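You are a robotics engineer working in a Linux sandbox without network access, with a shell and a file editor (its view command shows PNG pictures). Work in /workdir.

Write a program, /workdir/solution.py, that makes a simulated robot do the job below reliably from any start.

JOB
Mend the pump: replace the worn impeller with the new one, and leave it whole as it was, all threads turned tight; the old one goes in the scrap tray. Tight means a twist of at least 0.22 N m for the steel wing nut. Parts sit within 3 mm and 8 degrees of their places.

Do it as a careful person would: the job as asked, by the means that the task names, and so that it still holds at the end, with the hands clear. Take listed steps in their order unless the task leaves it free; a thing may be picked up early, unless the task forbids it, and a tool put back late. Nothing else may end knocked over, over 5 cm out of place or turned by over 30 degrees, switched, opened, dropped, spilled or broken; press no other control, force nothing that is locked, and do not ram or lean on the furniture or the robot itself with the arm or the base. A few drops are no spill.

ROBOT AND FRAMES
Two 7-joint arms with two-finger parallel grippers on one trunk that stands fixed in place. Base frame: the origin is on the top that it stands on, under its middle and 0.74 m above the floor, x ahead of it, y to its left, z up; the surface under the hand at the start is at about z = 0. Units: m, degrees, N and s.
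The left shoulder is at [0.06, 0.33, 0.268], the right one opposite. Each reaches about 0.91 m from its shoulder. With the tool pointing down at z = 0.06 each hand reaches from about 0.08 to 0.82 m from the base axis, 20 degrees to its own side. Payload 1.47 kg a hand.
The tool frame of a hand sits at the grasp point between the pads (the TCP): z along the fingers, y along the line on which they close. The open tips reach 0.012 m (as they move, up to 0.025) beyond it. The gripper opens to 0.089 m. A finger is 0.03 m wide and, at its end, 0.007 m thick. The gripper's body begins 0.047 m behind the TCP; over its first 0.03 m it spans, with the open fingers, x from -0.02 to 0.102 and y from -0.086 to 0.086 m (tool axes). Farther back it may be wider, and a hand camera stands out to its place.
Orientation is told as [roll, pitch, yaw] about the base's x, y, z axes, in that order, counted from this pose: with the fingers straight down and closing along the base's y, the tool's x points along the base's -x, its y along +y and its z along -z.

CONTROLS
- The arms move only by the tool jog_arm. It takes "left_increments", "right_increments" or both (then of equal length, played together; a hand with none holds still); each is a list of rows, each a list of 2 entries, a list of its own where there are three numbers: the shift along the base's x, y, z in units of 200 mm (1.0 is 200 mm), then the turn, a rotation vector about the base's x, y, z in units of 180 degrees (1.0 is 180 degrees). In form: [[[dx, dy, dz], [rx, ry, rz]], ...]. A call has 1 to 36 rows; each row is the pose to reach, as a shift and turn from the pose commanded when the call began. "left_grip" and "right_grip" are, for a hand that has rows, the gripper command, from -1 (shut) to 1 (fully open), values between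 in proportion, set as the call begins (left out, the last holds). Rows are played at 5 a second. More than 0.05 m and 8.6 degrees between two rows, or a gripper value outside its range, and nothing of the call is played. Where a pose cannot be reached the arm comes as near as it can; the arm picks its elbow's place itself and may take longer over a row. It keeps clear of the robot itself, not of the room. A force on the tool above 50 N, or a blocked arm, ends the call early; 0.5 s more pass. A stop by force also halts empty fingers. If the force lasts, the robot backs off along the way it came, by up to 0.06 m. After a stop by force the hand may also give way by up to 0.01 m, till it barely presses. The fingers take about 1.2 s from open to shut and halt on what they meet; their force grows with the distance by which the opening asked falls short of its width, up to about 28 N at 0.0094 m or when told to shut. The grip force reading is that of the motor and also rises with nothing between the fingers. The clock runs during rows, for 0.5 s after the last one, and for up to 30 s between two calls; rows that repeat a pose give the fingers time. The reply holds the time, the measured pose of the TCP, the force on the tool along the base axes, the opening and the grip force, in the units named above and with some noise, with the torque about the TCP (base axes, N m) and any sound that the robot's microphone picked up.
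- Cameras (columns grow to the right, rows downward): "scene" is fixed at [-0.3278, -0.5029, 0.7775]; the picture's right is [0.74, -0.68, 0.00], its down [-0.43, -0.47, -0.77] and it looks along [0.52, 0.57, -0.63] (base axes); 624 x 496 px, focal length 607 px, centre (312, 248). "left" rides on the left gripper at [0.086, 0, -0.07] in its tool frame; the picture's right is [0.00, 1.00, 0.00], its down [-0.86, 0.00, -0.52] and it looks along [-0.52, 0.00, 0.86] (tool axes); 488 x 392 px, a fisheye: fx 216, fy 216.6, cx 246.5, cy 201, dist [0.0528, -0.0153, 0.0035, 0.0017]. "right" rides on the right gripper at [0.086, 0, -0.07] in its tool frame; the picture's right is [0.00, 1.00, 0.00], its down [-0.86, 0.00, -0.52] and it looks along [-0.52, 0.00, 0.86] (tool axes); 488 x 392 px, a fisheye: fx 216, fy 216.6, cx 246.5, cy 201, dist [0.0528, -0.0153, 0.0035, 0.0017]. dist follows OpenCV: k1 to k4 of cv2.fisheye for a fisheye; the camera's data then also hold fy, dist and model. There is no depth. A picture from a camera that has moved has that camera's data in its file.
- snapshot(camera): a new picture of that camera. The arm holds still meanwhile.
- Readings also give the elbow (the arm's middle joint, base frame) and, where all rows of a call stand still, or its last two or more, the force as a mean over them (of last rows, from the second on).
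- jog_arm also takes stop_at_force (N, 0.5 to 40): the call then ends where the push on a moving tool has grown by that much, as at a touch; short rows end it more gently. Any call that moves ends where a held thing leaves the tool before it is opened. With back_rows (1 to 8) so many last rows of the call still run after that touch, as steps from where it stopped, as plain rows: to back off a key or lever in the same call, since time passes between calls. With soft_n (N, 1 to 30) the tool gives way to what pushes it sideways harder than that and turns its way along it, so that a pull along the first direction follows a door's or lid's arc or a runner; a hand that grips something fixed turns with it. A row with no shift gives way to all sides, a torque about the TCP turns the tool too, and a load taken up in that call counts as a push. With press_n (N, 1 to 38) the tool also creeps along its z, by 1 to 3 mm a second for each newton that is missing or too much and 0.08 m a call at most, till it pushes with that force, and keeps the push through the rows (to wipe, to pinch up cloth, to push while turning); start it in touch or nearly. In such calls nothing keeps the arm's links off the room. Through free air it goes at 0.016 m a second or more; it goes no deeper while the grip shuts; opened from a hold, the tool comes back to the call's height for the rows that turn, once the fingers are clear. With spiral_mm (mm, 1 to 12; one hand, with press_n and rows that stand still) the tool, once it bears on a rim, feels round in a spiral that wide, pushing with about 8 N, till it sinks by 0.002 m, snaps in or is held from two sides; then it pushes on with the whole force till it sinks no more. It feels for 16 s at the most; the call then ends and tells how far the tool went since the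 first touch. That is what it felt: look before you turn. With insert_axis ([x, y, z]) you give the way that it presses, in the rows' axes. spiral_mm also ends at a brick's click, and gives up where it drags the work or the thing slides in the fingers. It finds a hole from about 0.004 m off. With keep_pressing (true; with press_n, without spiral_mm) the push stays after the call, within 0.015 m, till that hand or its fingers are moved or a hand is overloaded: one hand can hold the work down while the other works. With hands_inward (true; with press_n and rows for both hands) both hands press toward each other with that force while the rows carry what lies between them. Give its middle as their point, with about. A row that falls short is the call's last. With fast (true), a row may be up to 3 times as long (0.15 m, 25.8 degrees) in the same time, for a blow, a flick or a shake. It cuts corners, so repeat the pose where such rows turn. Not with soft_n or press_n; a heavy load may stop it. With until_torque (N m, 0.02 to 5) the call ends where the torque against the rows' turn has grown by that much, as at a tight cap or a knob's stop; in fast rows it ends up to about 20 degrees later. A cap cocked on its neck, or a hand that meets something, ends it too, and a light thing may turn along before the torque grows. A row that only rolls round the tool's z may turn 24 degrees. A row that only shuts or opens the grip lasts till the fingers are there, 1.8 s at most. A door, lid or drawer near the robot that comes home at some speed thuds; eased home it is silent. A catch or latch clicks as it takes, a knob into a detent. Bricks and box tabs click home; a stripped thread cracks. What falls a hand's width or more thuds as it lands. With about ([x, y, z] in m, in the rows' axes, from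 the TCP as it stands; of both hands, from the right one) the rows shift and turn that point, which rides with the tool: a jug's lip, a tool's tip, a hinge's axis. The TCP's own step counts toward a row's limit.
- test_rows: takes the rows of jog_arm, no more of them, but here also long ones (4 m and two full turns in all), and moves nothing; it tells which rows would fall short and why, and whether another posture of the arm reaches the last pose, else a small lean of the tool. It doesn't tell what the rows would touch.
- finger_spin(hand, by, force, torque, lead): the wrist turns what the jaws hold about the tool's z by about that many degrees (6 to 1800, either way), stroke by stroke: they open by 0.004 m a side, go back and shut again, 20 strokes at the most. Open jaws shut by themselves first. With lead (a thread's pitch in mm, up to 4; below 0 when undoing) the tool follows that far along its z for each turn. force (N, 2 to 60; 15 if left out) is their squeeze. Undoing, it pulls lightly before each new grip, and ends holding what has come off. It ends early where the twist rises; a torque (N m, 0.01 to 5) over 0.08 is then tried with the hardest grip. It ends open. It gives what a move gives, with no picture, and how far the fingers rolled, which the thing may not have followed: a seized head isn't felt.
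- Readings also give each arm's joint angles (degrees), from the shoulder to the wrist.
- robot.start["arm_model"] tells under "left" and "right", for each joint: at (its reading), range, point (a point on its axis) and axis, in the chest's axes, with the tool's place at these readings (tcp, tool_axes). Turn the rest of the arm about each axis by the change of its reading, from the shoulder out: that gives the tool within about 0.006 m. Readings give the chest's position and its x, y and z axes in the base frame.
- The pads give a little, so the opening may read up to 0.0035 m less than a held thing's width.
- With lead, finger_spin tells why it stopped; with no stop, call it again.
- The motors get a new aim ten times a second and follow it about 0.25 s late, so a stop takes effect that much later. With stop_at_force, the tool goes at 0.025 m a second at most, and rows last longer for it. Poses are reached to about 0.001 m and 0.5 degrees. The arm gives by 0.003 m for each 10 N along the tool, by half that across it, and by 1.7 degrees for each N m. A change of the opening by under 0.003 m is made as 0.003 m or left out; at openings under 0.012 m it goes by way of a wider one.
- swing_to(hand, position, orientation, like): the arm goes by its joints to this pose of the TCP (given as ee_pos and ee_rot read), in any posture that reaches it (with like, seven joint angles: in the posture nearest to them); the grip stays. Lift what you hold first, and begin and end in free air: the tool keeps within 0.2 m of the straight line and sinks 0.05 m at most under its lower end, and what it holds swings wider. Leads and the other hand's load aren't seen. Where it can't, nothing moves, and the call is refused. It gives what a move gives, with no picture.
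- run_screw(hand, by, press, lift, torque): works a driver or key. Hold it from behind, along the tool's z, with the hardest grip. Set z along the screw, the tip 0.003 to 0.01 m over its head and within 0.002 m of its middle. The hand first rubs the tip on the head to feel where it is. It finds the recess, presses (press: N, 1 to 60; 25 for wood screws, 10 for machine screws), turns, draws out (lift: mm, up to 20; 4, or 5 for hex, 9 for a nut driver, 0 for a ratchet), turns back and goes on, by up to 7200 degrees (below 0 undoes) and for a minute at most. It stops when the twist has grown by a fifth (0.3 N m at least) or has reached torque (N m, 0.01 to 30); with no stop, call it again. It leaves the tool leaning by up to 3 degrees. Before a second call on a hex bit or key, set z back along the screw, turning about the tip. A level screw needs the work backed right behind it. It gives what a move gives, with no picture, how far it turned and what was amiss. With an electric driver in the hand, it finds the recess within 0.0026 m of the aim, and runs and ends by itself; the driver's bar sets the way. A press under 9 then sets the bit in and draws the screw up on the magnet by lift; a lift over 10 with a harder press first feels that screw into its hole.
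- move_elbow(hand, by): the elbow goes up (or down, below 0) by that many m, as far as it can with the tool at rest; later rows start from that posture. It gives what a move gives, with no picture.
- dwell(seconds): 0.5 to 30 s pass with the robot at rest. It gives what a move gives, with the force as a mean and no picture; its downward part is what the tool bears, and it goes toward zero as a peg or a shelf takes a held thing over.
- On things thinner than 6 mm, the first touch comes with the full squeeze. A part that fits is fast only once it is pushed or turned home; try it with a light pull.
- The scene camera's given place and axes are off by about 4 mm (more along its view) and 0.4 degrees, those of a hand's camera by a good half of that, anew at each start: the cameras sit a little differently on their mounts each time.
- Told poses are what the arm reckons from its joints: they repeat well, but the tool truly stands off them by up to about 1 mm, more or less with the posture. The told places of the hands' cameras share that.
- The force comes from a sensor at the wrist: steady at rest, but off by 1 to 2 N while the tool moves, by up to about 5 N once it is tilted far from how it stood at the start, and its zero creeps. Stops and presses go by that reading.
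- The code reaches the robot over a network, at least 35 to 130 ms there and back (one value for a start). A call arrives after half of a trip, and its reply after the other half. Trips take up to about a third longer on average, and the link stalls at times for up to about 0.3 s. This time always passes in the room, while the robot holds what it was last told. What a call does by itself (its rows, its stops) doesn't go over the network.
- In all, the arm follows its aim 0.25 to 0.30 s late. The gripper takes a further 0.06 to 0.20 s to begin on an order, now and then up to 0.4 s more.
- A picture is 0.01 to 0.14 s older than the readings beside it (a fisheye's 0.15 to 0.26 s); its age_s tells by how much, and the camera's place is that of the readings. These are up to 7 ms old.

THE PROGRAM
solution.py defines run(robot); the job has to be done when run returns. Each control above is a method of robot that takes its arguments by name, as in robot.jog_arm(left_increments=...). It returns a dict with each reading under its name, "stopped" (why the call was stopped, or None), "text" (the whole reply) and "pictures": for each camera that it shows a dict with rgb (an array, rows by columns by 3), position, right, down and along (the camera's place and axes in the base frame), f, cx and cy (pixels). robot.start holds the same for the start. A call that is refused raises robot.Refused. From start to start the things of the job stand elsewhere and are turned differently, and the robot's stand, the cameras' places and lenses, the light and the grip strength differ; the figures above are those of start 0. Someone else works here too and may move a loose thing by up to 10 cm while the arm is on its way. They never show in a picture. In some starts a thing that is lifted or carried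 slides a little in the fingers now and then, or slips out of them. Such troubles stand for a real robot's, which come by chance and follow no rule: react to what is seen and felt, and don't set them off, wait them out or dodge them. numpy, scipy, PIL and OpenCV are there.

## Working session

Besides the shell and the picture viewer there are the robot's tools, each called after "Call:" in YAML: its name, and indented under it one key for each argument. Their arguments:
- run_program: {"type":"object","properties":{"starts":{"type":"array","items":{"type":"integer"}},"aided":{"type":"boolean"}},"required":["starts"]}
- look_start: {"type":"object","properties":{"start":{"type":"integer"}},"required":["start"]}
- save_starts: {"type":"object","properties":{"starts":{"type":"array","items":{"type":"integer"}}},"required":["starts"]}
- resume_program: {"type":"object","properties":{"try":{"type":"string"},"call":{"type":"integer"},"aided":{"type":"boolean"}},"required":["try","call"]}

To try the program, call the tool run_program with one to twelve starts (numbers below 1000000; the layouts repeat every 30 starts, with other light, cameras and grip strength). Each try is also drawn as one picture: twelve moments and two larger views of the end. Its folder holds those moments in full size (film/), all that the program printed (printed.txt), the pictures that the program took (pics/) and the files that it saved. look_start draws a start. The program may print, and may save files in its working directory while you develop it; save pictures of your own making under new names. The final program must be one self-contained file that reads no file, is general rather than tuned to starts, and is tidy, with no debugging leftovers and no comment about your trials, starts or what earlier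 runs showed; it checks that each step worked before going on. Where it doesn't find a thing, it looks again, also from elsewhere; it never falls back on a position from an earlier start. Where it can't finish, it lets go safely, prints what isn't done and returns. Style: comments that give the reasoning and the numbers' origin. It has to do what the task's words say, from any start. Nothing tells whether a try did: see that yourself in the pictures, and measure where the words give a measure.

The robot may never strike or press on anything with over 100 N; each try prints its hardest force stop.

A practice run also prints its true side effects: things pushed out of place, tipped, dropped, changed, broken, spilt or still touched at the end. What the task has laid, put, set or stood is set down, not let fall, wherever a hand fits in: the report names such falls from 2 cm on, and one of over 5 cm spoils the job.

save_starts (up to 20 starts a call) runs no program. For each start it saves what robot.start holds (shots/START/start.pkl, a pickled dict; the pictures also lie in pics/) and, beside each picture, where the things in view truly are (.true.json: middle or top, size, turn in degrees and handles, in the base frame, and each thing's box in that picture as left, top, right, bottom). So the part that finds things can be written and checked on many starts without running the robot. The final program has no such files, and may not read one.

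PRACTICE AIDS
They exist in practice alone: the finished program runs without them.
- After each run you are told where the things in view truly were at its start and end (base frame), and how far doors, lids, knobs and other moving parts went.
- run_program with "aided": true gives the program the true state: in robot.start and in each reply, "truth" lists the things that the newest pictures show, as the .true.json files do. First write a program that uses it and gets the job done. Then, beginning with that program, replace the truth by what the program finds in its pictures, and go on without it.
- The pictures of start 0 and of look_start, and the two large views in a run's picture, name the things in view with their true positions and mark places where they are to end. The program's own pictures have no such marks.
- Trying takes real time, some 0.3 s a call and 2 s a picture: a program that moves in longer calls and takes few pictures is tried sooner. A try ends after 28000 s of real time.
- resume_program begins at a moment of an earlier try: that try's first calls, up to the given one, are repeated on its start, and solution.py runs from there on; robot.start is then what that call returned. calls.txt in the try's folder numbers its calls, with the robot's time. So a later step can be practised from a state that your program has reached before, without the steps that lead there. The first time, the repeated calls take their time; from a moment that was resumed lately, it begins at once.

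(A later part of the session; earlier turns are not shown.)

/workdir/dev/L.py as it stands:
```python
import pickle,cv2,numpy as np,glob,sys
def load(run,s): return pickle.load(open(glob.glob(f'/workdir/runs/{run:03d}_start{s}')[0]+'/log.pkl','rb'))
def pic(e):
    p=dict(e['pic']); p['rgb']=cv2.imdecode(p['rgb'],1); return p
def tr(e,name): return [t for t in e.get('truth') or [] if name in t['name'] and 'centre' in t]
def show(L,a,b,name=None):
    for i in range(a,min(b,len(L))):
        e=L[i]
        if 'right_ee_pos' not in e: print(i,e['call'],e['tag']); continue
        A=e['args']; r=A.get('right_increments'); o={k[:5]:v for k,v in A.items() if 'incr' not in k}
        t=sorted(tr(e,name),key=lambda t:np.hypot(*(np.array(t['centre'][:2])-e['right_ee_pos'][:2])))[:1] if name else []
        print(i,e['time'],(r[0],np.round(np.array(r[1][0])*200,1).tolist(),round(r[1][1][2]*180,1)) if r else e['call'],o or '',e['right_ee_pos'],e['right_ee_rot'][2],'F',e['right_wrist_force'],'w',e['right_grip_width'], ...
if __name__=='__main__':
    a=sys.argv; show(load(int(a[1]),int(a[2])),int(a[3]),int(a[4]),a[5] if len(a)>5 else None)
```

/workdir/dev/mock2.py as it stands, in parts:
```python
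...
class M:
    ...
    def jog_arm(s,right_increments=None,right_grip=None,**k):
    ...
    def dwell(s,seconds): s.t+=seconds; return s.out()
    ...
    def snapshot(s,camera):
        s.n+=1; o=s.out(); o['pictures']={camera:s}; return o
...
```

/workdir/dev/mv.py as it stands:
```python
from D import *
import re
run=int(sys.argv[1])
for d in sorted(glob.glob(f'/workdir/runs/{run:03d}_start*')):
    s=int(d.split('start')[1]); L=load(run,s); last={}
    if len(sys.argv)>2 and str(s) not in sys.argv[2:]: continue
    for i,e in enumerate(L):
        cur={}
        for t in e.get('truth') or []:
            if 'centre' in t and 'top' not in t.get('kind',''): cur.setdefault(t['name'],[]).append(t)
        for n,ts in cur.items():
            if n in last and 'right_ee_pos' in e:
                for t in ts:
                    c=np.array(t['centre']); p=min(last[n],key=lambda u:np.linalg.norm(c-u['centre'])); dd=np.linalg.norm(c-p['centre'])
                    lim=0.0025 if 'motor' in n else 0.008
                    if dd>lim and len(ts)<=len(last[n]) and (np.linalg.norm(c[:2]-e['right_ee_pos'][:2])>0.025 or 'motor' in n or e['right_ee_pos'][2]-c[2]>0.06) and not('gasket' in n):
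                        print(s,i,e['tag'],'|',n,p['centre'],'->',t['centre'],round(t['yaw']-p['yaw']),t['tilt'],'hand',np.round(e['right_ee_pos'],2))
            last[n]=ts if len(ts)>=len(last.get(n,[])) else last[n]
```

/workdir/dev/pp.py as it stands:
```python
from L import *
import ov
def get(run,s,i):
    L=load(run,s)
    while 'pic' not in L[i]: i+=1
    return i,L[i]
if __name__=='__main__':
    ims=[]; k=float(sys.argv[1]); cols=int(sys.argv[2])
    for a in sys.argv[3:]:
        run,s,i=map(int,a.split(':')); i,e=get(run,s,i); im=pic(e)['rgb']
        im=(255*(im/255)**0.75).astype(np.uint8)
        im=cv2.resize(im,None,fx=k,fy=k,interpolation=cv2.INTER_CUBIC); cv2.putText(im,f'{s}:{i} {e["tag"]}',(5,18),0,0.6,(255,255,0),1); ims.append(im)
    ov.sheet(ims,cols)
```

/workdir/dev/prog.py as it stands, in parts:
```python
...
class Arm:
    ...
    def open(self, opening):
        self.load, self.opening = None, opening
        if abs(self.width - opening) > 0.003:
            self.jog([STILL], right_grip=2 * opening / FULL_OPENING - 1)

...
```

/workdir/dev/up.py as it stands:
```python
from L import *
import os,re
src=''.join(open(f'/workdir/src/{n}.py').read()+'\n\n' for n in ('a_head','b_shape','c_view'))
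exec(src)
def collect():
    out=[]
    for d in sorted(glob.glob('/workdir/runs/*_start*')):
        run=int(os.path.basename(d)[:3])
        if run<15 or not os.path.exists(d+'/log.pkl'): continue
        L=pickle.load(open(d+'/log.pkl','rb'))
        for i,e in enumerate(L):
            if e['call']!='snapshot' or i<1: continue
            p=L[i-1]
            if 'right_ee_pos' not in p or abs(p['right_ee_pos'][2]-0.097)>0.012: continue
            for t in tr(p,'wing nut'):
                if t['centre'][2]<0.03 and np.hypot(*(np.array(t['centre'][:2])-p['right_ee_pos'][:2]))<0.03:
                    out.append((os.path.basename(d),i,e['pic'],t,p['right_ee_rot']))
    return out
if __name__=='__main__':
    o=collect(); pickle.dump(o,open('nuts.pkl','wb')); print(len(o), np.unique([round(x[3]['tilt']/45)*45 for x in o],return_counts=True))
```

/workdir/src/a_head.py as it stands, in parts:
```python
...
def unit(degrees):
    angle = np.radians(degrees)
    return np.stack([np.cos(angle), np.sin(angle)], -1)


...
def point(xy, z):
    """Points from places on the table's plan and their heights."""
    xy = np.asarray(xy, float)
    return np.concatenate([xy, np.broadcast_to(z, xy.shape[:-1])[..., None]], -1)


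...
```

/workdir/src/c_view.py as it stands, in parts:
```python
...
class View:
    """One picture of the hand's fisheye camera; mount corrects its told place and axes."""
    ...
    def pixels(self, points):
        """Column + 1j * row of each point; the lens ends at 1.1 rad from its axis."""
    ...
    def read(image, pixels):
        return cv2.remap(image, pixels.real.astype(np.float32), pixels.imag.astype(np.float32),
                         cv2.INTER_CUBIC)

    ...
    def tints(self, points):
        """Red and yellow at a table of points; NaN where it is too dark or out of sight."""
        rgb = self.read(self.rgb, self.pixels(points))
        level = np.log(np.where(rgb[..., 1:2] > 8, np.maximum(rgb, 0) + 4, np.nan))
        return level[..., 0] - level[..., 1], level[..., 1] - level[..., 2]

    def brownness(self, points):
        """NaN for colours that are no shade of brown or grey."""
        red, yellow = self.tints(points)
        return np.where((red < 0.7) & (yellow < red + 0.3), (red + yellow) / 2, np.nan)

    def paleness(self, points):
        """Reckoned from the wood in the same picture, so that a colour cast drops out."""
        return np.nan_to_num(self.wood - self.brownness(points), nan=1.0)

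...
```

```bash
cd /workdir/dev; python L.py 32 40 388 408 'new imp'; grep -n "^39\|^40\|^42" ../runs/032_start40/steps.txt; grep -n "new imp" ../runs/032_start40/steps.txt | head -5
```

```text
388 test_rows put on the new impeller
389 test_rows put on the new impeller
390 test_rows put on the new impeller
391 test_rows put on the new impeller
392 test_rows put on the new impeller
393 633.1 (6, [-83.9, -221.6, -30.1], -5.4)  [0.0908, -0.1701, 0.2295] -111.9 F [-0.1, 0.1, 0.3] w 0.0359  ([0.076, -0.209], 0.0, -55.0, 0)
394 634.2 move_elbow {'hand': 'right', 'by': 0.3} [0.0913, -0.17, 0.2303] -112.0 F [0.0, 1.0, 0.0] w 0.0359 ['right hand out of reach, app'] ([0.076, -0.209], 0.0, -55.0, 0)
395 635.5 (3, [-8.4, -20.0, -102.3], -0.1)  [0.0825, -0.1901, 0.1273] -112.1 F [-0.6, 0.4, 0.1] w 0.0359  ([0.076, -0.209], 0.0, -55.0, 0)
396 636.6 dwell {'secon': 0.5} [0.0826, -0.1902, 0.1275] -112.1 F [-0.5, 0.5, 0.1] w 0.0359  ([0.076, -0.209], 0.0, -55.0, 0)
397 snapshot put on the new impeller
398 637.9 (2, [-3.3, -8.6, -42.5], -0.0)  [0.0796, -0.1991, 0.0847] -112.1 F [-0.5, 0.4, 0.5] w 0.0359  ([0.076, -0.209], 0.0, -55.0, 0)
399 638.9 (10, [-3.9, -8.6, -44.7], 0.0) {'stop_': 5} [0.0796, -0.1995, 0.0815] -112.0 F [-0.3, 0.6, 0.1] w 0.0359 ['right hand out of reach, app'] ([0.076, -0.209], 0.0, -55.0, 0)
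400 639.8 (1, [-2.8, -5.7, -29.0], -0.1)  [0.0796, -0.1995, 0.0816] -112.0 F [-0.1, 0.6, 0.1] w 0.0359 ['right hand out of reach, app'] ([0.076, -0.209], 0.0, -55.0, 0)
401 640.6 (1, [-2.8, -5.7, -29.1], -0.1)  [0.0796, -0.1995, 0.0816] -112.0 F [-0.3, 0.6, -0.1] w 0.0359 ['right hand out of reach, app'] ([0.076, -0.209], 0.0, -55.0, 0)
402 641.5 (1, [-2.8, -5.7, -29.1], -0.1)  [0.0796, -0.1995, 0.0816] -112.0 F [-0.4, 0.5, 0.0] w 0.0359 ['right hand out of reach, app'] ([0.076, -0.209], 0.0, -55.0, 0)
403 642.9 (1, [0.0, 0.0, 0.0], 0.0) {'right': -1} [0.0796, -0.1995, 0.0815] -112.0 F [-0.3, 0.7, 0.0] w 0.0  ([0.076, -0.209], 0.0, -55.0, 0)
404 644.4 (1, [0.0, 0.0, 0.0], 0.0) {'right': -0.1910112359550562} [0.0796, -0.1995, 0.0815] -112.0 F [-0.4, 0.7, 0.0] w 0.0359  ([0.076, -0.209], 0.0, -55.0, 0)
405 645.8 (4, [11.8, 29.3, 148.5], -0.0)  [0.091, -0.1704, 0.2302] -112.5 F [0.0, 0.4, -0.1] w 0.0359  ([0.076, -0.209], 0.0, -55.0, 0)
406 647.4 (1, [0.0, 0.0, 0.0], 0.0) {'right': 1.0} [0.091, -0.1702, 0.2301] -112.5 F [0.0, 0.4, -0.1] w 0.0889  ([0.076, -0.209], 0.0, -55.0, 0)
407 650.1 (6, [83.7, 221.9, 29.9], 5.8)  [0.1744, 0.051, 0.2611] -106.6 F [-0.8, 0.1, 0.2] w 0.0889  ([0.076, -0.209], 0.0, -55.0, 0)
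34:398/637s   see new impeller [0.0757, -0.2077, 0.0, 4.7907] 1.97 True
35:404/643s Trouble: the fingers shut to 0.0 m, not on the new impeller
37:425/659s   see new impeller [0.0756, -0.2081, 0.0, 5.0314] 1.94 True
1:1/4s find the pump, the tray and the new impeller None 0.0
33:382/628s put on the new impeller [0.1747, 0.0517] -0.1
34:398/637s   see new impeller [0.0757, -0.2077, 0.0, 4.7907] 1.97 True
35:404/643s Trouble: the fingers shut to 0.0 m, not on the new impeller
37:425/659s   see new impeller [0.0756, -0.2081, 0.0, 5.0314] 1.94 True
```

```bash
cd /workdir/dev; python L.py 32 34 417 462 'cap' | cut -c1-230; grep "^41\|^42\|^43\|^44\|^45" ../runs/032_start34/steps.txt
```

```text
417 643.3 (6, [0.0, -0.3, -223.2], 0.0)  [0.3397, 0.0399, 0.0862] -57.0 F [0.2, -0.2, -0.3] w 0.0315  ([0.339, 0.04], 0.0, -90.0, 0)
418 644.3 dwell {'secon': 0.5} [0.3396, 0.0401, 0.0865] -57.0 F [0.1, -0.3, -0.4] w 0.0315  ([0.339, 0.04], 0.0, -90.0, 0)
419 snapshot put on the impeller cap
420 645.2 (1, [-0.3, 0.1, -14.0], 0.0)  [0.3395, 0.0401, 0.0719] -57.1 F [0.0, -0.1, -0.2] w 0.0315  ([0.339, 0.04], 0.0, -90.0, 0)
421 647.6 (9, [-0.2, 0.1, -44.4], 0.0) {'stop_': 5} [0.3384, 0.0403, 0.0279] -57.1 F [0.1, -0.2, 0.0] w 0.0315  ([0.255, 0.083], 0.0, -76.0, 0)
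422 648.4 (1, [0.6, -0.1, -0.3], 0.1)  [0.3389, 0.041, 0.0279] -57.0 F [0.1, -0.5, -0.1] w 0.0315  ([0.255, 0.083], 0.0, -76.0, 0)
423 649.2 (1, [0.3, -0.6, -0.3], 0.0)  [0.3399, 0.0404, 0.028] -57.0 F [0.2, -0.5, -0.3] w 0.0315  ([0.255, 0.083], 0.0, -76.0, 0)
424 650.0 (1, [-0.4, -0.1, -0.4], 0.0)  [0.3391, 0.0396, 0.0269] -57.0 F [0.3, -0.5, -0.2] w 0.0315  ([0.255, 0.083], 0.0, -76.0, 0)
425 651.1 (1, [0.0, 0.0, 0.0], 0.0) {'right': -1} [0.3391, 0.0396, 0.0269] -57.0 F [0.1, -0.4, -0.3] w 0.0  ([0.255, 0.083], 0.0, -76.0, 0)
426 652.5 (1, [0.0, 0.0, 0.0], 0.0) {'right': -0.2808988764044943} [0.339, 0.0396, 0.0268] -57.0 F [0.1, -0.7, -0.3] w 0.032  ([0.255, 0.083], 0.0, -76.0, 0)
427 654.5 (6, [0.0, 0.0, 203.2], -0.0)  [0.3392, 0.0394, 0.2304] -57.0 F [0.3, -0.3, -0.2] w 0.032  ([0.255, 0.083], 0.0, -76.0, 0)
428 655.2 (1, [0.0, 0.0, 0.0], 0.0) {'right': -0.1910112359550562} [0.3392, 0.0394, 0.2302] -57.1 F [0.2, -0.3, -0.2] w 0.036  ([0.255, 0.083], 0.0, -76.0, 0)
429 656.2 (2, [0.0, 0.0, 79.8], -0.0)  [0.3392, 0.0393, 0.3104] -57.1 F [-0.1, -0.2, -0.4] w 0.036  ([0.255, 0.083], 0.0, -76.0, 0)
430 658.2 (7, [-163.6, 11.7, -0.4], -49.8)  [0.1758, 0.0506, 0.3097] -106.6 F [0.0, -0.4, 0.0] w 0.036  ([0.255, 0.083], 0.0, -76.0, 0)
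431 659.2 (2, [-0.2, 0.4, -49.7], -0.3)  [0.1758, 0.052, 0.2608] -107.0 F [-0.1, -0.4, 0.0] w 0.036  ([0.255, 0.083], 0.0, -76.0, 0)
432 660.2 dwell {'secon': 0.5} [0.1757, 0.0521, 0.2605] -107.0 F [0.1, -0.3, -0.2] w 0.036  ([0.255, 0.083], 0.0, -76.0, 0)
433 snapshot put on the impeller cap
434 662.3 (1, [0.0, 0.0, 0.0], 0.0) {'right': 0.4831460674157304} [0.1757, 0.0521, 0.2605] -107.0 F [0.0, -0.4, -0.1] w 0.066  ([0.255, 0.083], 0.0, -76.0, 0)
435 test_rows put on the impeller cap
436 664.0 (5, [133.8, 127.6, -30.5], -4.5)  [0.3097, 0.1796, 0.2288] -111.3 F [-0.3, -0.3, -0.1] w 0.066  ([0.255, 0.083], 0.0, -76.0, 0)
437 664.7 (1, [-0.2, 0.1, -25.8], -0.2)  [0.3093, 0.1788, 0.2037] -111.4 F [0.4, -0.5, -0.5] w 0.066  ([0.255, 0.083], 0.0, -76.0, 0)
438 665.8 dwell {'secon': 0.5} [0.3088, 0.1789, 0.2035] -111.3 F [0.2, -0.5, -0.2] w 0.066  ([0.255, 0.083], 0.0, -76.0, 0)
439 snapshot put on the impeller cap
440 667.5 (1, [0.0, 0.0, 0.0], 0.0) {'right': -0.2808988764044943} [0.3088, 0.1789, 0.2035] -111.8 F [-0.1, -0.5, -0.2] w 0.032  ([0.255, 0.083], 0.0, -76.0, 0)
441 test_rows put on the impeller cap
442 668.9 (3, [0.0, 0.0, 106.5], 0.0)  [0.309, 0.1798, 0.3105] -111.5 F [0.1, -0.4, -0.4] w 0.032  ([0.255, 0.083], 0.0, -76.0, 0)
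443 671.0 (8, [30.3, -139.6, -0.5], 54.5)  [0.3394, 0.0396, 0.3094] -57.1 F [-0.1, -0.5, -0.4] w 0.032  ([0.255, 0.083], 0.0, -76.0, 0)
444 673.0 (6, [-0.1, 0.6, -222.9], 0.1)  [0.3397, 0.0407, 0.0872] -57.3 F [0.0, -0.3, 0.0] w 0.032  ([0.255, 0.083], 0.0, -76.0, 0)
445 674.0 dwell {'secon': 0.5} [0.3392, 0.0401, 0.0867] -57.2 F [0.0, -0.2, -0.2] w 0.032  ([0.255, 0.083], 0.0, -76.0, 0)
446 snapshot put on the impeller cap
447 test_rows put on the impeller cap
448 676.0 (6, [0.0, 0.0, 223.3], -0.0)  [0.3384, 0.0399, 0.3093] -57.2 F [-0.4, -0.3, -0.6] w 0.032  ([0.255, 0.083], 0.0, -76.0, 0)
449 678.6 (10, [0.9, 0.3, 15.7], -69.8)  [0.3398, 0.0409, 0.3262] -127.1 F [-0.2, -0.2, -0.4] w 0.032  ([0.255, 0.083], 0.0, -76.0, 0)
450 679.6 dwell {'secon': 0.5} [0.3397, 0.0409, 0.3261] -126.9 F [-0.1, -0.2, -0.4] w 0.032  ([0.255, 0.083], 0.0, -76.0, 0)
451 snapshot put on the impeller cap
452 test_rows put on the impeller cap
453 681.6 (4, [-32.6, 75.6, -16.1], -20.0)  [0.3073, 0.117, 0.3097] -147.0 F [0.1, -0.4, -0.1] w 0.032  ([0.255, 0.083], 0.0, -76.0, 0)
454 691.3 (6, [-40.1, -26.3, -223.2], -0.0) {'stop_': 6} [0.2668, 0.0898, 0.0869] -146.9 F [0.3, -0.1, -0.2] w 0.032  ([0.255, 0.083], 0.0, -76.0, 0)
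455 692.4 dwell {'secon': 0.5} [0.2671, 0.0899, 0.0872] -146.9 F [0.4, 0.0, -0.1] w 0.032  ([0.255, 0.083], 0.0, -76.0, 0)
456 snapshot put on the impeller cap
457 693.7 (1, [-3.3, -1.7, -14.7], 0.0) {'stop_': 6} [0.2646, 0.0881, 0.0712] -147.0 F [-0.1, -0.3, -0.2] w 0.032  ([0.255, 0.083], 0.0, -76.0, 0)
458 695.4 (9, [-8.8, -5.1, -43.7], 0.0) {'stop_': 5} [0.2609, 0.0869, 0.0541] -147.0 F [0.2, -0.3, -0.1] w 0.032 [' the force on the tool chang'] ([0.255, 0.083], 0.0, -76.0, 0)
459 697.8 (5, [31.4, 20.4, 175.9], -0.0)  [0.2922, 0.1067, 0.229] -146.9 F [0.0, -0.3, -0.5] w 0.032  ([0.255, 0.083], 0.0, -76.0, 0)
460 699.6 (6, [-116.8, -55.8, 31.0], 39.9)  [0.1748, 0.051, 0.2591] -106.6 F [0.1, -0.2, -0.2] w 0.032  ([0.255, 0.083], 0.0, -76.0, 0)
461 700.7 dwell {'secon': 0.5} [0.1749, 0.0507, 0.2596] -106.8 F [0.0, -0.2, -0.3] w 0.032  ([0.255, 0.083], 0.0, -76.0, 0)
413/636s   see new impeller [0.1755, 0.0512, 0.112, -29.1775] 1.62 True
413/636s put on the impeller cap [0.1756, 0.051] -0.06
420/644s   see impeller cap [0.3393, 0.0402, 0.0, -0.1] 2.54 True
426/651s Trouble: the fingers shut to 0.0 m, not on the impeller cap
434/660s   see new impeller [0.1753, 0.0511, 0.112, -29.3219] 1.66 True
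440/666s   see housing [0.3097, 0.1798, 0.0, -0.0004] 1.5 True
447/674s   see impeller cap [0.3436, 0.041, 0.0, -0.1] 0.42 False
457/692s   see impeller cap [0.2558, 0.083, 0.0, 0.0] 2.57 True
459/695s Trouble: the fingers met something on their way to the impeller cap
```

```bash
cd /workdir/dev; python - <<'E'
from L import *
L=load(32,40)
for i in list(range(383,403)):
    e=L[i]
    print(i,e['call'],e.get('right_ee_pos'),e.get('right_ee_rot'),e.get('right_joint angles'),e.get('right_elbow'),' | '.join(e['text'])[:330])
L=load(32,34)
for i in (458,508,537): print(L[i]['right_ee_pos'],L[i]['right_ee_rot'],L[i]['text'],L[i]['right_wrist_force'],L[i]['right_wrist_torque'])
L=load(18,10)
for i,e in enumerate(L):
    if 'right_ee_pos' in e and e['right_ee_pos'][0]<0.12 and e['right_ee_pos'][1]<-0.15 and e['call']=='jog_arm': print(i,e['right_ee_pos'],e['right_ee_rot'],e['right_joint angles'],e['right_elbow'])
E
python pp.py 1 2 32:34:456 32:34:451
```

```text
383 test_rows None None None None right hand would fall short: row 3, 4 (row 3: the arm would meet the robot's body; short by 0.006 m and 0.0 degrees; another posture of the arm reaches the last pose)
384 test_rows None None None None right hand would fall short: row 4 (row 4: the arm would meet the robot's body; short by 0.1 m and 0.0 degrees; another posture of the arm reaches the last pose)
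385 test_rows None None None None right hand would fall short: row 3, 4 (row 3: the arm would meet the robot's body; short by 0.004 m and 0.0 degrees; another posture of the arm reaches the last pose)
386 test_rows None None None None right hand would fall short: row 4 (row 4: the arm would meet the robot's body; short by 0.103 m and 0.0 degrees; no clear posture reaches the last pose from here; it does with the tool turned by [-4.0, -14.0, 0.0] degrees about the base axes)
387 test_rows None None None None right hand would fall short: row 4 (row 4: the arm would meet the robot's body; short by 0.1 m and 0.0 degrees; another posture of the arm reaches the last pose)
388 test_rows None None None None right hand would fall short: row 2, 3, 4 (row 2: the arm would meet the robot's body; short by 0.009 m and 2.0 degrees; no clear posture reaches the last pose from here; it does with the tool turned by [-9.0, -12.0, 0.0] degrees about the base axes)
389 test_rows None None None None right hand would fall short: row 4 (row 4: joint 2, 4 at its end (1 is at the shoulder); short by 0.077 m and 0.0 degrees; another posture of the arm reaches the last pose)
390 test_rows None None None None right hand would fall short: row 2, 3, 4 (row 2: the arm would meet the robot's body; short by 0.012 m and 4.0 degrees; no clear posture reaches the last pose from here; it does with the tool turned by [-14.0, -6.0, 0.0] degrees about the base axes)
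391 test_rows None None None None right hand would fall short: row 2, 3, 4 (row 2: the arm would meet the robot's body; short by 0.006 m and 2.0 degrees; no clear posture reaches the last pose from here; it does with the tool turned by [-14.0, 6.0, 0.0] degrees about the base axes)
392 test_rows None None None None every row is in reach
393 jog_arm [0.0908, -0.1701, 0.2295] [-0.3, -11.5, -111.9] [48.7, -60.2, 19.6, 156.4, 15.1, 93.9, -11.5] [-0.1049, -0.491, 0.4571] 
394 move_elbow [0.0913, -0.17, 0.2303] [-0.3, -11.8, -112.0] [65.2, -56.4, 8.0, 156.6, 7.1, 91.4, 0.4] [-0.037, -0.522, 0.473] right hand out of reach, approached as far as the arm can: row 1
395 jog_arm [0.0825, -0.1901, 0.1273] [0.3, -12.0, -112.1] [67.4, -59.8, 11.8, 174.6, 11.1, 77.2, 0.7] [-0.0382, -0.536, 0.4602] 
396 dwell [0.0826, -0.1902, 0.1275] [0.2, -11.9, -112.1] [67.3, -60.0, 11.7, 174.6, 11.1, 77.2, 0.6] [-0.0381, -0.536, 0.459] 
397 snapshot None None None None taken
398 jog_arm [0.0796, -0.1991, 0.0847] [0.1, -12.5, -112.1] [68.9, -57.2, 13.3, 180.9, 13.5, 68.7, 0.7] [-0.03, -0.5301, 0.47] 
399 jog_arm [0.0796, -0.1995, 0.0815] [0.1, -12.3, -112.0] [62.2, -58.7, 23.4, 181.0, 22.1, 69.9, -5.5] [-0.063, -0.5201, 0.4608] right hand out of reach, approached as far as the arm can: row 2 (row 2: the arm would meet the robot's body; short by 0.006 m and 0.0 degrees)
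400 jog_arm [0.0796, -0.1995, 0.0816] [0.1, -12.3, -112.0] [62.3, -58.7, 23.3, 181.0, 22.1, 69.9, -5.5] [-0.063, -0.5201, 0.4608] right hand out of reach, approached as far as the arm can: row 1 (row 1: the arm would meet the robot's body; short by 0.03 m and 0.0 degrees)
401 jog_arm [0.0796, -0.1995, 0.0816] [0.1, -12.3, -112.0] [62.3, -58.7, 23.3, 181.0, 22.1, 69.9, -5.5] [-0.063, -0.5201, 0.4608] right hand out of reach, approached as far as the arm can: row 1 (row 1: the arm would meet the robot's body; short by 0.03 m and 0.0 degrees)
402 jog_arm [0.0796, -0.1995, 0.0816] [0.1, -12.3, -112.0] [62.3, -58.7, 23.3, 181.0, 22.1, 69.9, -5.5] [-0.063, -0.5201, 0.4608] right hand out of reach, approached as far as the arm can: row 1 (row 1: the arm would meet the robot's body; short by 0.03 m and 0.0 degrees)
[0.2609, 0.0869, 0.0541] [0.1, -12.1, -147.0] ["stopped in row 6 (right hand): the force on the tool changed by as much as was asked; the commanded pose now lies on the row's line, as far along as the tool got"] [0.2, -0.3, -0.1] [0.05, 0.03, -0.03]
[0.2569, 0.085, 0.0333] [0.4, -11.9, -147.2] ["stopped in row 10 (right hand): the force on the tool changed by as much as was asked; the commanded pose now lies on the row's line, as far along as the tool got"] [0.0, 0.0, 0.1] [0.01, 0.02, -0.02]
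[0.2618, 0.087, 0.0565] [-0.3, -11.9, -147.0] ["stopped in row 6 (right hand): the force on the tool changed by as much as was asked; the commanded pose now lies on the row's line, as far along as the tool got"] [0.8, 0.1, -0.2] [-0.01, 0.11, -0.03]Traceback (most recent call last):
  File "<stdin>", line 8, in <module>
  File "/workdir/dev/L.py", line 2, in load
    def load(run,s): return pickle.load(open(glob.glob(f'/workdir/runs/{run:03d}_start{s}')[0]+'/log.pkl','rb'))
                                        ~~~~^^^^^^^^^^^^^^^^^^^^^^^^^^^^^^^^^^^^^^^^^^^^^^^^^^^^^^^^^^^^^^^^^^^
FileNotFoundError: [Errno 2] No such file or directory: '/workdir/runs/018_start10/log.pkl'
```

View /workdir/pics/a.png

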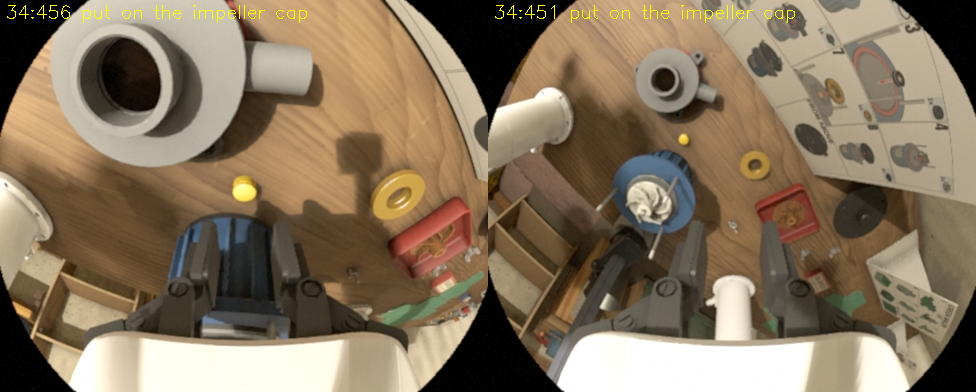

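```bash
cd /workdir/dev; ls ../runs/032_start34/film; python L.py 32 34 500 512 'cap' | cut -c1-200; python L.py 32 34 534 539 'cap' | cut -c1-200;python L.py 32 34 563 568 'cap' | cut -c1-200; python L.py 32 34 592 597 'cap' | cut -c1-200; cat rs.py; python - <<'E'
from L import *
L=load(32,34); print([t for t in L[455]['truth'] if 'motor' in t['name']]); print([t for t in L[432]['truth'] if 'motor' in t['name']])
E
```

```text
00_0s.png
01_40s.png
02_73s.png
03_112s.png
04_161s.png
05_228s.png
06_283s.png
07_392s.png
08_540s.png
09_666s.png
10_783s.png
11_885s.png
500 748.5 (1, [0.0, 0.0, 0.0], 0.0) {'right': -0.2808988764044943} [0.2096, 0.2306, 0.2031] -105.8 F [0.1, -0.4, -0.3] w 0.0325  ([0.255, 0.083], 0.0, -76.0, 0)
501 test_rows put on the impeller cap
502 749.3 (1, [0.0, 0.0, 26.9], 0.0)  [0.2101, 0.2301, 0.23] -105.8 F [0.0, -0.3, -0.4] w 0.032  ([0.255, 0.083], 0.0, -76.0, 0)
503 751.1 (6, [81.8, -123.7, -0.0], -41.0)  [0.2909, 0.1066, 0.2298] -147.1 F [-0.1, -0.4, -0.2] w 0.032  ([0.255, 0.083], 0.0, -76.0, 0)
504 757.5 (4, [-24.6, -16.8, -143.3], 0.1) {'stop_': 6} [0.2667, 0.0902, 0.0869] -147.1 F [0.0, -0.1, 0.1] w 0.032  ([0.255, 0.083], 0.0, -76.0, 0)
505 758.6 dwell {'secon': 0.5} [0.2669, 0.0904, 0.0873] -147.1 F [0.1, -0.1, 0.0] w 0.032  ([0.255, 0.083], 0.0, -76.0, 0)
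506 snapshot put on the impeller cap
507 759.9 (1, [-3.2, -1.9, -14.8], -0.0) {'stop_': 6} [0.2637, 0.0877, 0.0723] -147.1 F [0.3, -0.3, -0.1] w 0.032  ([0.255, 0.083], 0.0, -76.0, 0)
508 762.6 (10, [-8.0, -4.4, -44.8], 0.0) {'stop_': 5} [0.2569, 0.085, 0.0333] -147.2 F [0.0, 0.0, 0.1] w 0.0325 [' the force on the tool chang'] ([0.255, 0.083], 0.0, -76.0, 0)
509 764.4 (6, [35.1, 22.6, 196.7], -0.1)  [0.2918, 0.1065, 0.2301] -147.1 F [0.2, 0.1, -0.6] w 0.0325  ([0.255, 0.083], 0.0, -76.0, 0)
510 766.2 (6, [-116.3, -55.6, 29.9], 40.1)  [0.1755, 0.0512, 0.2598] -106.8 F [0.1, -0.4, -0.2] w 0.0325  ([0.255, 0.083], 0.0, -76.0, 0)
511 767.2 dwell {'secon': 0.5} [0.1756, 0.0515, 0.2597] -107.0 F [0.3, -0.3, 0.0] w 0.032  ([0.255, 0.083], 0.0, -76.0, 0)
534 798.8 dwell {'secon': 0.5} [0.2664, 0.0899, 0.0857] -147.1 F [0.0, -0.3, 0.0] w 0.032  ([0.255, 0.083], 0.0, -76.0, 0)
535 snapshot put on the impeller cap
536 800.1 (1, [-2.5, -1.7, -13.2], -0.0) {'stop_': 6} [0.2642, 0.0881, 0.0727] -147.0 F [0.2, -0.1, 0.0] w 0.032  ([0.255, 0.083], 0.0, -76.0, 0)
537 801.8 (10, [-8.3, -5.1, -45.2], 0.0) {'stop_': 5} [0.2618, 0.087, 0.0565] -147.0 F [0.8, 0.1, -0.2] w 0.032 [' the force on the tool chang'] ([0.255, 0.083], 0.0, -76.0, 0)
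538 803.4 (5, [30.9, 20.1, 173.5], 0.1)  [0.2921, 0.1061, 0.2294] -147.1 F [0.2, -0.1, -0.5] w 0.032  ([0.255, 0.083], 0.0, -76.0, 0)
563 837.6 dwell {'secon': 0.5} [0.2667, 0.09, 0.0864] -147.0 F [0.4, -0.4, -0.2] w 0.032  ([0.255, 0.083], 0.0, -76.0, 0)
564 snapshot put on the impeller cap
565 838.9 (1, [-3.2, -1.5, -13.9], -0.1) {'stop_': 6} [0.2637, 0.0889, 0.0719] -146.9 F [0.2, -0.3, -0.3] w 0.032  ([0.255, 0.083], 0.0, -76.0, 0)
566 840.8 (10, [-8.2, -5.6, -44.4], 0.0) {'stop_': 5} [0.2598, 0.0865, 0.0516] -147.0 F [0.0, 0.3, -0.1] w 0.032 [' the force on the tool chang'] ([0.255, 0.083], 0.0, -76.0, 0)
567 842.4 (5, [31.8, 20.7, 178.4], -0.1)  [0.2912, 0.1059, 0.2304] -147.0 F [0.2, -0.3, -0.5] w 0.032  ([0.255, 0.083], 0.0, -76.0, 0)
592 876.4 dwell {'secon': 0.5} [0.2666, 0.0896, 0.0864] -147.0 F [0.0, -0.1, -0.4] w 0.032  ([0.255, 0.083], 0.0, -76.0, 0)
593 snapshot put on the impeller cap
594 877.6 (1, [-2.8, -1.3, -13.9], 0.1) {'stop_': 6} [0.2632, 0.0891, 0.0721] -146.7 F [0.0, -0.3, -0.3] w 0.032  ([0.255, 0.083], 0.0, -76.0, 0)
595 879.6 (10, [-7.4, -6.0, -44.6], 0.0) {'stop_': 5} [0.26, 0.087, 0.0514] -146.7 F [0.1, -0.3, -0.2] w 0.032 [' the force on the tool chang'] ([0.255, 0.083], 0.0, -76.0, 0)
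596 881.2 (5, [31.7, 20.8, 178.6], -0.1)  [0.2914, 0.1063, 0.2295] -147.1 F [-0.2, -0.3, -0.7] w 0.032  ([0.255, 0.083], 0.0, -76.0, 0)
"""python rs.py run start idx first last [python statements]"""
import sys,pickle,glob,base64,zlib
run,s,idx,first,last=sys.argv[1:6]; extra=sys.argv[6] if len(sys.argv)>6 else 'pass'
S=pickle.load(open(f'/workdir/runs/{int(run):03d}_start{s}/states.pkl','rb')); S=S[max(k for k in S if k<=int(idx))]
src=''.join(open(f).read() for f in sorted(glob.glob('/workdir/src/[a-e]_*.py')))
open('/workdir/dev/prog.py','w').write(src)
src+=open('/workdir/dev/harness.py').read()+open('/workdir/dev/wrap.py').read()
src+=f'''
import base64, zlib
STATE = pickle.loads(zlib.decompress(base64.b64decode({base64.b64encode(zlib.compress(pickle.dumps(S)))!r})))
def experiment(J, L):
    load_state(J, STATE)
    J.todo = list(J.steps()); names = [s[0] for s in J.todo]
    J.todo = J.todo[names.index({first!r}):names.index({last!r}) + 1]
    {extra}
    while J.todo and J.persist(*J.todo[0][1:]): J.todo.pop(0)
    print('left', len(J.todo))
'''
open('/workdir/solution.py','w').write(src); compile(src,'s','exec'); print('ok',len(src))
[{'name': 'pump motor', 'centre': [0.175, 0.05, 0.088], 'size': [0.148, 0.148, 0.175], 'yaw': -90.0, 'tilt': 0, 'foot_top_z': [0.0, 0.175]}]
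[{'name': 'pump motor', 'centre': [0.175, 0.05, 0.088], 'size': [0.148, 0.148, 0.175], 'yaw': -90.0, 'tilt': 0, 'foot_top_z': [0.0, 0.175]}]
```

```bash
cd /workdir; cat > solution.py <<'E'
import numpy as np, cv2
def run(robot):
    robot.jog_arm(left_increments=[[[0.0,-0.02*(i+1),-0.14*(i+1)],[0,0,0]] for i in range(8)])
    robot.jog_arm(left_increments=[[[0.0,0,0],[-0.04*(i+1),0,0]] for i in range(8)])
    robot.dwell(seconds=0.6)
    a=[robot.snapshot(camera=c)['pictures'][c]['rgb'] for c in ('scene','left','right')]
    a=[cv2.resize(x,(624,496)) for x in a]
    cv2.imwrite('look.png',np.hstack(a)[...,::-1])
E
sed -n 565,570p runs/032_start34/calls.txt | cut -c1-150
```

```text
565 837.6 s snapshot
566 838.9 s jog_arm
567 840.8 s jog_arm
568 842.4 s jog_arm
569 844.2 s jog_arm
570 845.2 s dwell
```

Call:
resume_program:
  try: "032_start34"
  call: 459

```text
start 34: the program ran to its end; ended at 702 s after 6 calls; force stops 0; side effects: su motor is still touched; picture: runs/033_start34/film.png
truly, at the start (base frame, m): pump gasket middle [0.175, 0.05, 0.101], turned -90.0 degrees; new impeller middle [0.086, -0.149, 0.013], turned 93.0 degrees; pump housing middle [0.184, 0.042, 0.129], turned -90.0 degrees; pump strainer middle [0.175, 0.05, 0.164], turned -90.0 degrees; steel wing nut middle [0.237, 0.05, 0.177], turned -90.0 degrees; steel wing nut middle [0.144, 0.104, 0.177], turned -90.0 degrees; steel wing nut middle [0.144, -0.004, 0.177], turned -90.0 degrees; scrap tray top [0.324, -0.181, 0.004], turned 82.0 degrees; pump leaflet middle [0.516, 0.079, 0.133], turned -91.0 degrees; pump motor middle [0.175, 0.05, 0.088], turned -90.0 degrees; scrap tray middle [0.324, -0.181, 0.014], turned -98.0 degrees
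truly, at the end (base frame, m): pump gasket middle [0.309, 0.179, 0.002], turned -90.0 degrees; new impeller middle [0.175, 0.051, 0.125], turned 91.0 degrees; pump housing middle [0.318, 0.171, 0.029], turned -90.0 degrees; wear ring middle [0.33, -0.039, 0.007], turned -89.0 degrees; pump strainer middle [0.471, -0.28, 0.025], turned -90.0 degrees; impeller cap middle [0.255, 0.083, 0.006], turned -76.0 degrees; steel wing nut middle [0.209, -0.131, 0.01], turned -98.0 degrees; steel wing nut middle [0.299, -0.32, 0.01], turned -145.0 degrees; steel wing nut middle [0.368, -0.369, 0.01], turned -166.0 degrees; worn impeller middle [0.325, -0.186, 0.017], turned -89.0 degrees; scrap tray top [0.324, -0.181, 0.004], turned 82.0 degrees; pump motor middle [0.175, 0.05, 0.088], turned -90.0 degrees; pump leaflet middle [0.516, 0.079, 0.133], turned -91.0 degrees; scrap tray middle [0.324, -0.181, 0.014], turned -98.0 degrees
truly, parts that move: green mailer left inner wall turns from 90 (shut) to 0 (open) degrees: -0 at the start, -0 to -0 on the way, -0 at the end; green mailer left wall top turns from 90 (shut) to 0 (open) degrees: -0 at the start, -0 to -0 on the way, -0 at the end; green mailer left lid wing turns from 90 (shut) to 0 (open) degrees: 0 at the start, 0 to 0 on the way, 0 at the end; green mailer left back ear turns from 90 (shut) to 0 (open) degrees: 0 at the start, 0 to 0 on the way, 0 at the end; green mailer left outer wall turns from 90 (shut) to 0 (open) degrees: -0 at the start, -0 to -0 on the way, -0 at the end; green mailer tuck flap turns from 90 (shut) to 0 (open) degrees: -0 at the start, -0 to -0 on the way, -0 at the end
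```

View /workdir/runs/033_start34/look.png

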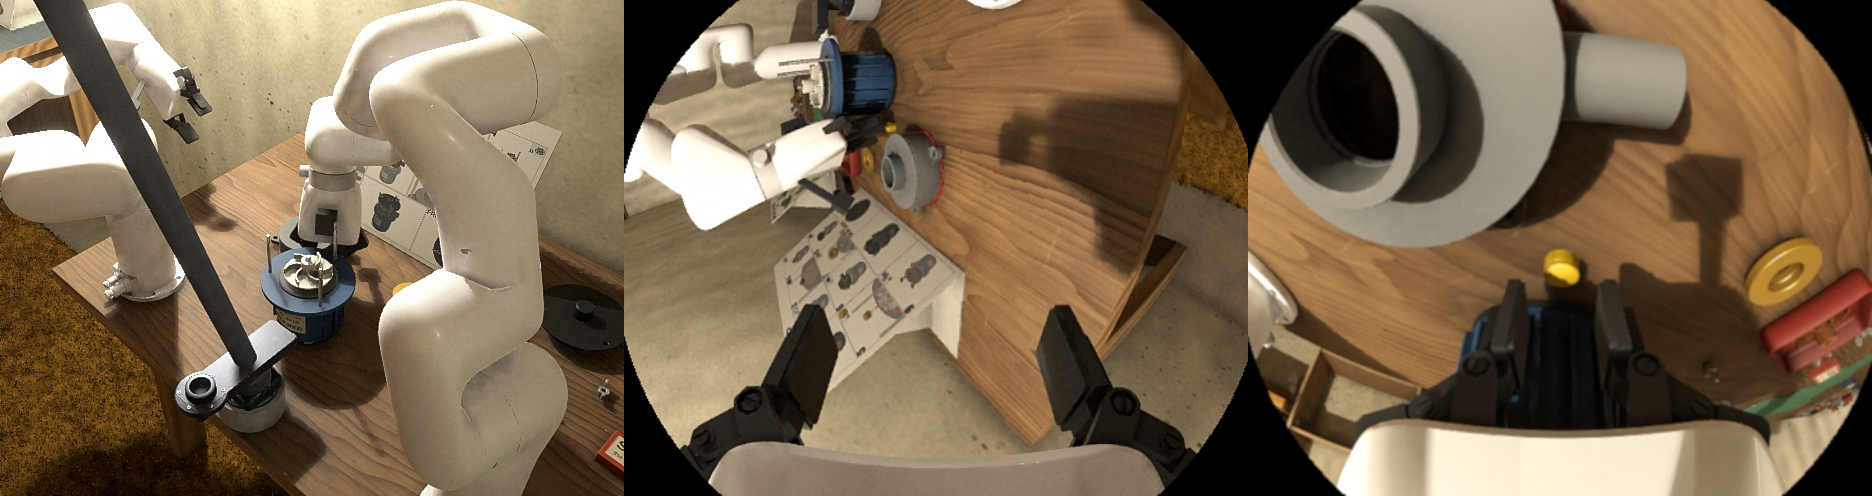

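```bash
cd /workdir/dev; grep -A16 "still in the tray" ../runs/032_start18/steps.txt | cut -c1-140; python - <<'E'
from L import *
L=load(32,18)
for i in range(915,1000):
    e=L[i]
    if e['call']=='test_rows' and i<945: print(i,e['text'][0][:150])
    elif e['call']=='dwell': print(i,e['right_ee_pos'],e['right_ee_rot'],e['right_joint angles'])
E
python sl.py 32 | tail -20; python mv.py 32 | tail
```

```text
897/1470s see that the worn impeller is still in the tray [0.175, 0.0495] -0.09
914/1487s   see worn impeller [0.1849, -0.1369, 0.004, -28.617] 1.2 False
922/1493s   see worn impeller [0.1847, -0.1371, 0.004, 30.8637] 1.18 False
932/1504s   see worn impeller [0.1849, -0.1369, 0.004, -28.3165] 1.21 False
943/1517s   see worn impeller [0.1841, -0.1362, 0.004, 31.9967] 1.12 False
976/1555s Trouble: the worn impeller is not to be found
982/1562s   see strainer [0.1743, 0.0502, 0.139, 0.0] 1.36 True
990/1569s   see worn impeller [0.1843, -0.1367, 0.004, -28.1209] 1.11 False
998/1576s   see worn impeller [0.1842, -0.1365, 0.004, 31.1405] 1.08 True
1001/1582s The pump is mended.
916 [0.1846, -0.1367, 0.2449] [-0.3, 0.3, -123.1] [33.6, -54.7, 17.2, 154.0, 14.6, 79.6, -15.8]
918 every row is in reach
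920 [0.1847, -0.1353, 0.1321] [0.2, 0.0, -122.6] [36.4, -47.8, 23.5, 169.4, 20.3, 57.7, -15.9]
922 every row is in reach
925 [0.1849, -0.1362, 0.2445] [-0.1, -0.1, -52.7] [52.7, -51.5, 3.5, 154.2, 2.7, 77.4, -73.1]
927 every row is in reach
930 [0.1848, -0.1361, 0.1319] [-0.1, 0.2, -122.9] [36.3, -48.2, 23.3, 169.6, 20.5, 57.6, -16.0]
932 every row is in reach
935 [0.1851, -0.1369, 0.2448] [-0.2, 0.0, 167.6] [13.7, -61.7, 30.1, 152.7, 26.4, 85.7, 39.4]
937 every row is in reach
941 [0.1846, -0.136, 0.1322] [0.4, -0.1, -123.1] [57.7, -45.0, -0.1, 170.0, -0.6, 55.1, 1.1]
943 every row is in reach
946 [0.4205, -0.3297, 0.3297] [0.2, -0.1, 179.9] [35.2, -26.6, -27.5, 122.3, -12.2, 81.9, 12.1]
950 [0.4498, -0.2998, 0.3298] [0.0, -0.3, -100.1] [53.0, -23.3, -39.4, 117.2, -14.9, 81.7, -61.7]
954 [0.2002, -0.1204, 0.3299] [-0.1, 0.2, -125.0] [52.8, -45.0, 2.1, 137.2, 1.6, 87.7, -0.7]
958 [0.2504, 0.1998, 0.3298] [0.2, 0.0, -109.9] [58.4, 18.1, 15.2, 77.7, -4.9, 84.8, 3.2]
962 [0.4195, -0.3298, 0.3302] [-0.4, -0.2, -140.1] [30.9, -25.6, -24.4, 122.2, -10.2, 81.9, -29.8]
966 [0.4504, -0.2997, 0.3306] [0.2, 0.1, -60.0] [48.6, -22.1, -36.3, 117.2, -12.9, 81.0, -103.7]
970 [0.1996, -0.1204, 0.3296] [0.0, 0.1, -85.1] [49.2, -45.1, 4.6, 137.2, 3.3, 87.8, -42.7]
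974 [0.2501, 0.1999, 0.3296] [-0.1, -0.1, -69.8] [55.6, 18.5, 18.7, 77.5, -5.9, 85.1, -36.2]
980 [0.1749, 0.0494, 0.2607] [-0.2, 0.2, -106.6] [55.3, -16.0, 16.0, 127.4, 4.9, 67.9, -4.6]
983 [0.1842, -0.1422, 0.28] [0.3, -0.1, -122.8] [50.0, -52.5, 4.6, 148.8, 3.4, 83.7, -4.8]
988 [0.1844, -0.1367, 0.1322] [-0.2, 0.0, -122.8] [50.6, -45.5, 7.3, 170.1, 6.6, 55.3, -5.2]
992 [0.185, -0.1363, 0.2443] [-0.2, 0.0, -122.8] [50.2, -51.7, 5.1, 154.3, 4.3, 77.4, -4.8]
996 [0.1843, -0.1363, 0.1329] [0.3, 0.0, -122.8] [50.7, -45.6, 7.7, 170.0, 6.4, 55.5, -4.6]
32 1 16 [('slid', 'ller cap', 331, 6, np.float64(-82.2), 0)]
32 15 16 [('slid', 'ller cap', 338, 6, np.float64(-82.6), 0)]
32 18 18 [('slid', 'ller cap', 322, 6, np.float64(-83.0), 0), ('OUT', 'ear ring', 479, 12, 2.1, np.float64(0.27)), ('OUT', 'ear ring', 501, 13, 2.4, np.float64(0.3))]
32 25 16 [('slid', 'ller cap', 322, 6, np.float64(-83.4), 0)]
32 27 16 [('slid', 'ller cap', 323, 6, np.float64(-83.7), 0)]
32 29 23 [('slid', 'ller cap', 313, 6, np.float64(-82.4), 0), ('slid', 'ller cap', 488, 12, np.float64(-83.2), 0)]
32 30 17 [('slid', 'ller cap', 338, 6, np.float64(-82.5), 0), ('OUT', 'wing nut', 539, 14, 3.9, np.float64(0.31))]
32 34 10 [('slid', 'ller cap', 321, 6, np.float64(-82.6), 0)]
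32 35 17 [('slid', 'ller cap', 331, 6, np.float64(-83.0), 0), ('OUT', ' housing', 460, 11, 1.3, np.float64(0.19)), ('slid', 'ear ring', 511, 13, np.float64(-4.5), 7)]
32 36 16 [('slid', 'ller cap', 317, 6, np.float64(-82.6), 0)]
32 38 16 [('slid', 'ller cap', 329, 6, np.float64(-82.6), 0)]
32 40 8 [('slid', 'ller cap', 318, 6, np.float64(-81.7), 0)]
30 539 put on the first wing nut | steel wing nut [0.371, -0.48, 0.01] -> [0.36, -0.337, 0.01] 31 0 hand [ 0.35 -0.3   0.31]
34 421 put on the impeller cap | impeller cap [0.339, 0.04, 0.006] -> [0.255, 0.083, 0.006] 14 0 hand [0.34 0.04 0.03]
35 677 put on the third wing nut | steel wing nut [0.4, -0.36, 0.01] -> [0.423, -0.374, 0.01] -6 1 hand [ 0.4  -0.36  0.07]
35 678 put on the third wing nut | steel wing nut [0.423, -0.374, 0.01] -> [0.456, -0.393, 0.01] 337 0 hand [ 0.4  -0.36  0.03]
```

```bash
cd /workdir/dev; python pp.py 1 2 32:18:921 32:18:997; cat > col.py <<'E'
from up import *
# colour margins at every confirm
import collections
S=collections.defaultdict(list)
for d in sorted(glob.glob('/workdir/runs/032_*')+glob.glob('/workdir/runs/020_*')):
    L=pickle.load(open(d+'/log.pkl','rb'))
    for i,e in enumerate(L):
        for name,pose,score,ok in e.get('fits',[]):
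            if 'impeller' in name and 'cap' not in name and score>0.9:
                v=View(pic(e),e['mount'])
                face=pose[:3]+point(0.025*unit(np.arange(0,360,45)),0.008)
                pal=v.paleness(face[None])[0]; r,y=v.tints(face[None])
                S[name,pose[2]>0.05].append((np.median(pal),v.wood,np.nanmedian(r),np.nanmedian(y),np.isnan(v.brownness(face[None])).sum(),os.path.basename(d),i,ok))
for k,s in S.items():
    s.sort(key=lambda t:-t[0] if 'worn' in k[0] else t[0]); print(k,len(s))
    for t in s[:6]+s[-1:]: print('  ',np.round(t[:5],2),t[5:])
E
python col.py
```

```text
('worn impeller', np.True_) 23
   [-0.12  0.38  0.5   0.54  1.  ] ('020_start1', 442, True)
   [-0.13  0.41  0.52  0.58  1.  ] ('032_start35', 371, True)
   [-0.13  0.45  0.57  0.62  1.  ] ('032_start15', 377, True)
   [-0.13  0.37  0.47  0.54  1.  ] ('020_start3', 365, True)
   [-0.13  0.37  0.46  0.53  0.  ] ('032_start29', 354, True)
   [-0.13  0.37  0.47  0.54  0.  ] ('020_start29', 387, True)
   [-0.16  0.42  0.53  0.63  0.  ] ('020_start18', 361, True)
('worn impeller', np.False_) 44
   [0.44 0.42 0.59 0.74 4.  ] ('032_start18', 942, False)
   [0.44 0.43 0.6  0.7  4.  ] ('032_start18', 931, False)
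   [0.44 0.43 0.56 0.67 4.  ] ('032_start18', 913, False)
   [0.44 0.43 0.65 0.67 4.  ] ('032_start18', 989, False)
   [0.43 0.43 0.54 0.67 4.  ] ('032_start18', 921, False)
   [-0.12  0.36  0.45  0.53  1.  ] ('032_start29', 1129, True)
   [-0.24  0.39  0.62  0.77  1.  ] ('032_start36', 377, True)
('new impeller', np.False_) 35
   [0.23 0.34 0.09 0.14 0.  ] ('032_start38', 409, True)
   [0.23 0.38 0.08 0.19 0.  ] ('020_start24', 422, True)
   [0.24 0.36 0.05 0.19 0.  ] ('020_start2', 394, True)
   [0.24 0.41 0.11 0.23 0.  ] ('020_start18', 392, True)
   [0.24 0.38 0.08 0.18 0.  ] ('020_start24', 411, True)
   [0.24 0.41 0.12 0.21 0.  ] ('032_start25', 396, True)
   [0.3  0.4  0.06 0.15 0.  ] ('032_start40', 397, True)
('new impeller', np.True_) 32
   [0.28 0.37 0.03 0.15 0.  ] ('020_start2', 412, True)
   [0.28 0.42 0.08 0.19 0.  ] ('032_start34', 433, True)
   [0.28 0.42 0.08 0.19 0.  ] ('032_start34', 551, True)
   [0.29 0.36 0.04 0.11 0.  ] ('020_start3', 425, True)
   [0.29 0.42 0.08 0.19 0.  ] ('032_start34', 580, True)
   [0.29 0.42 0.1  0.17 0.  ] ('020_start25', 445, True)
   [0.3  0.37 0.02 0.1  0.  ] ('032_start29', 528, True)
```

View /workdir/pics/a.png

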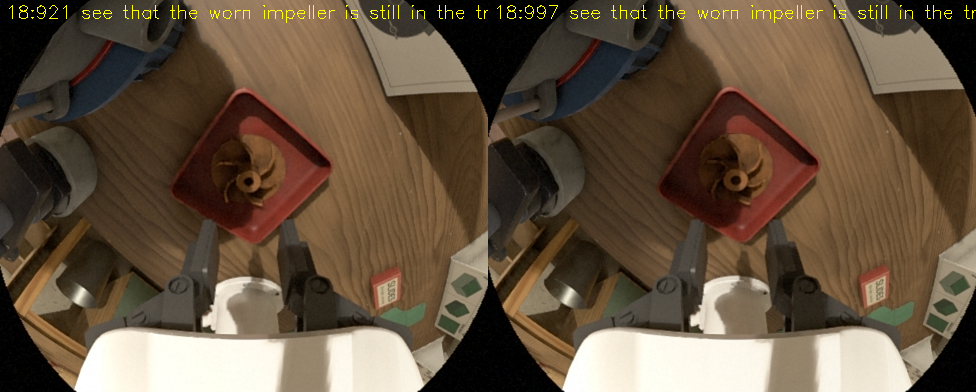

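```bash
cd /workdir/dev; python - <<'E'
from up import *
np.set_printoptions(precision=2,suppress=True,linewidth=150)
L=load(32,18)
for i in (921,942):
    e=L[i]; v=View(pic(e),e['mount']); pose=e['fits'][0][1]
    face=pose[:3]+point(0.025*unit(np.arange(0,360,45)),0.008)
    print(v.wood,*v.tints(face[None]),v.read(v.rgb,v.pixels(face[None]))[0,:,1])
    face=pose[:3]+point(0.047*unit(np.arange(0,360,45)),0.0)
    print(v.wood,*v.tints(face[None]))
E
```

```text
0.43037474 [[0.52 0.5  0.71  nan 0.59  nan  nan 0.54]] [[0.67 0.65 0.89  nan 0.64  nan  nan 0.72]] [49.84 58.86 14.3   7.35 17.73  7.    5.7  52.82]
0.43037474 [[0.99 1.07 0.96  nan  nan  nan 1.04 0.93]] [[0.37 0.32 0.35  nan  nan  nan 0.3  0.3 ]]
0.42399377 [[0.52 0.48 0.62 0.75 0.56 0.78 0.81 0.53]] [[0.59 0.59 0.92 0.7  0.78 0.79 0.94 0.71]] [55.23 68.27 18.46 10.42 25.2  10.26  8.28 61.79]
0.42399377 [[0.95 1.01 0.68 0.96 0.97  nan 1.06 0.88]] [[0.31 0.29 0.31 0.35 0.4   nan 0.3  0.28]]
```

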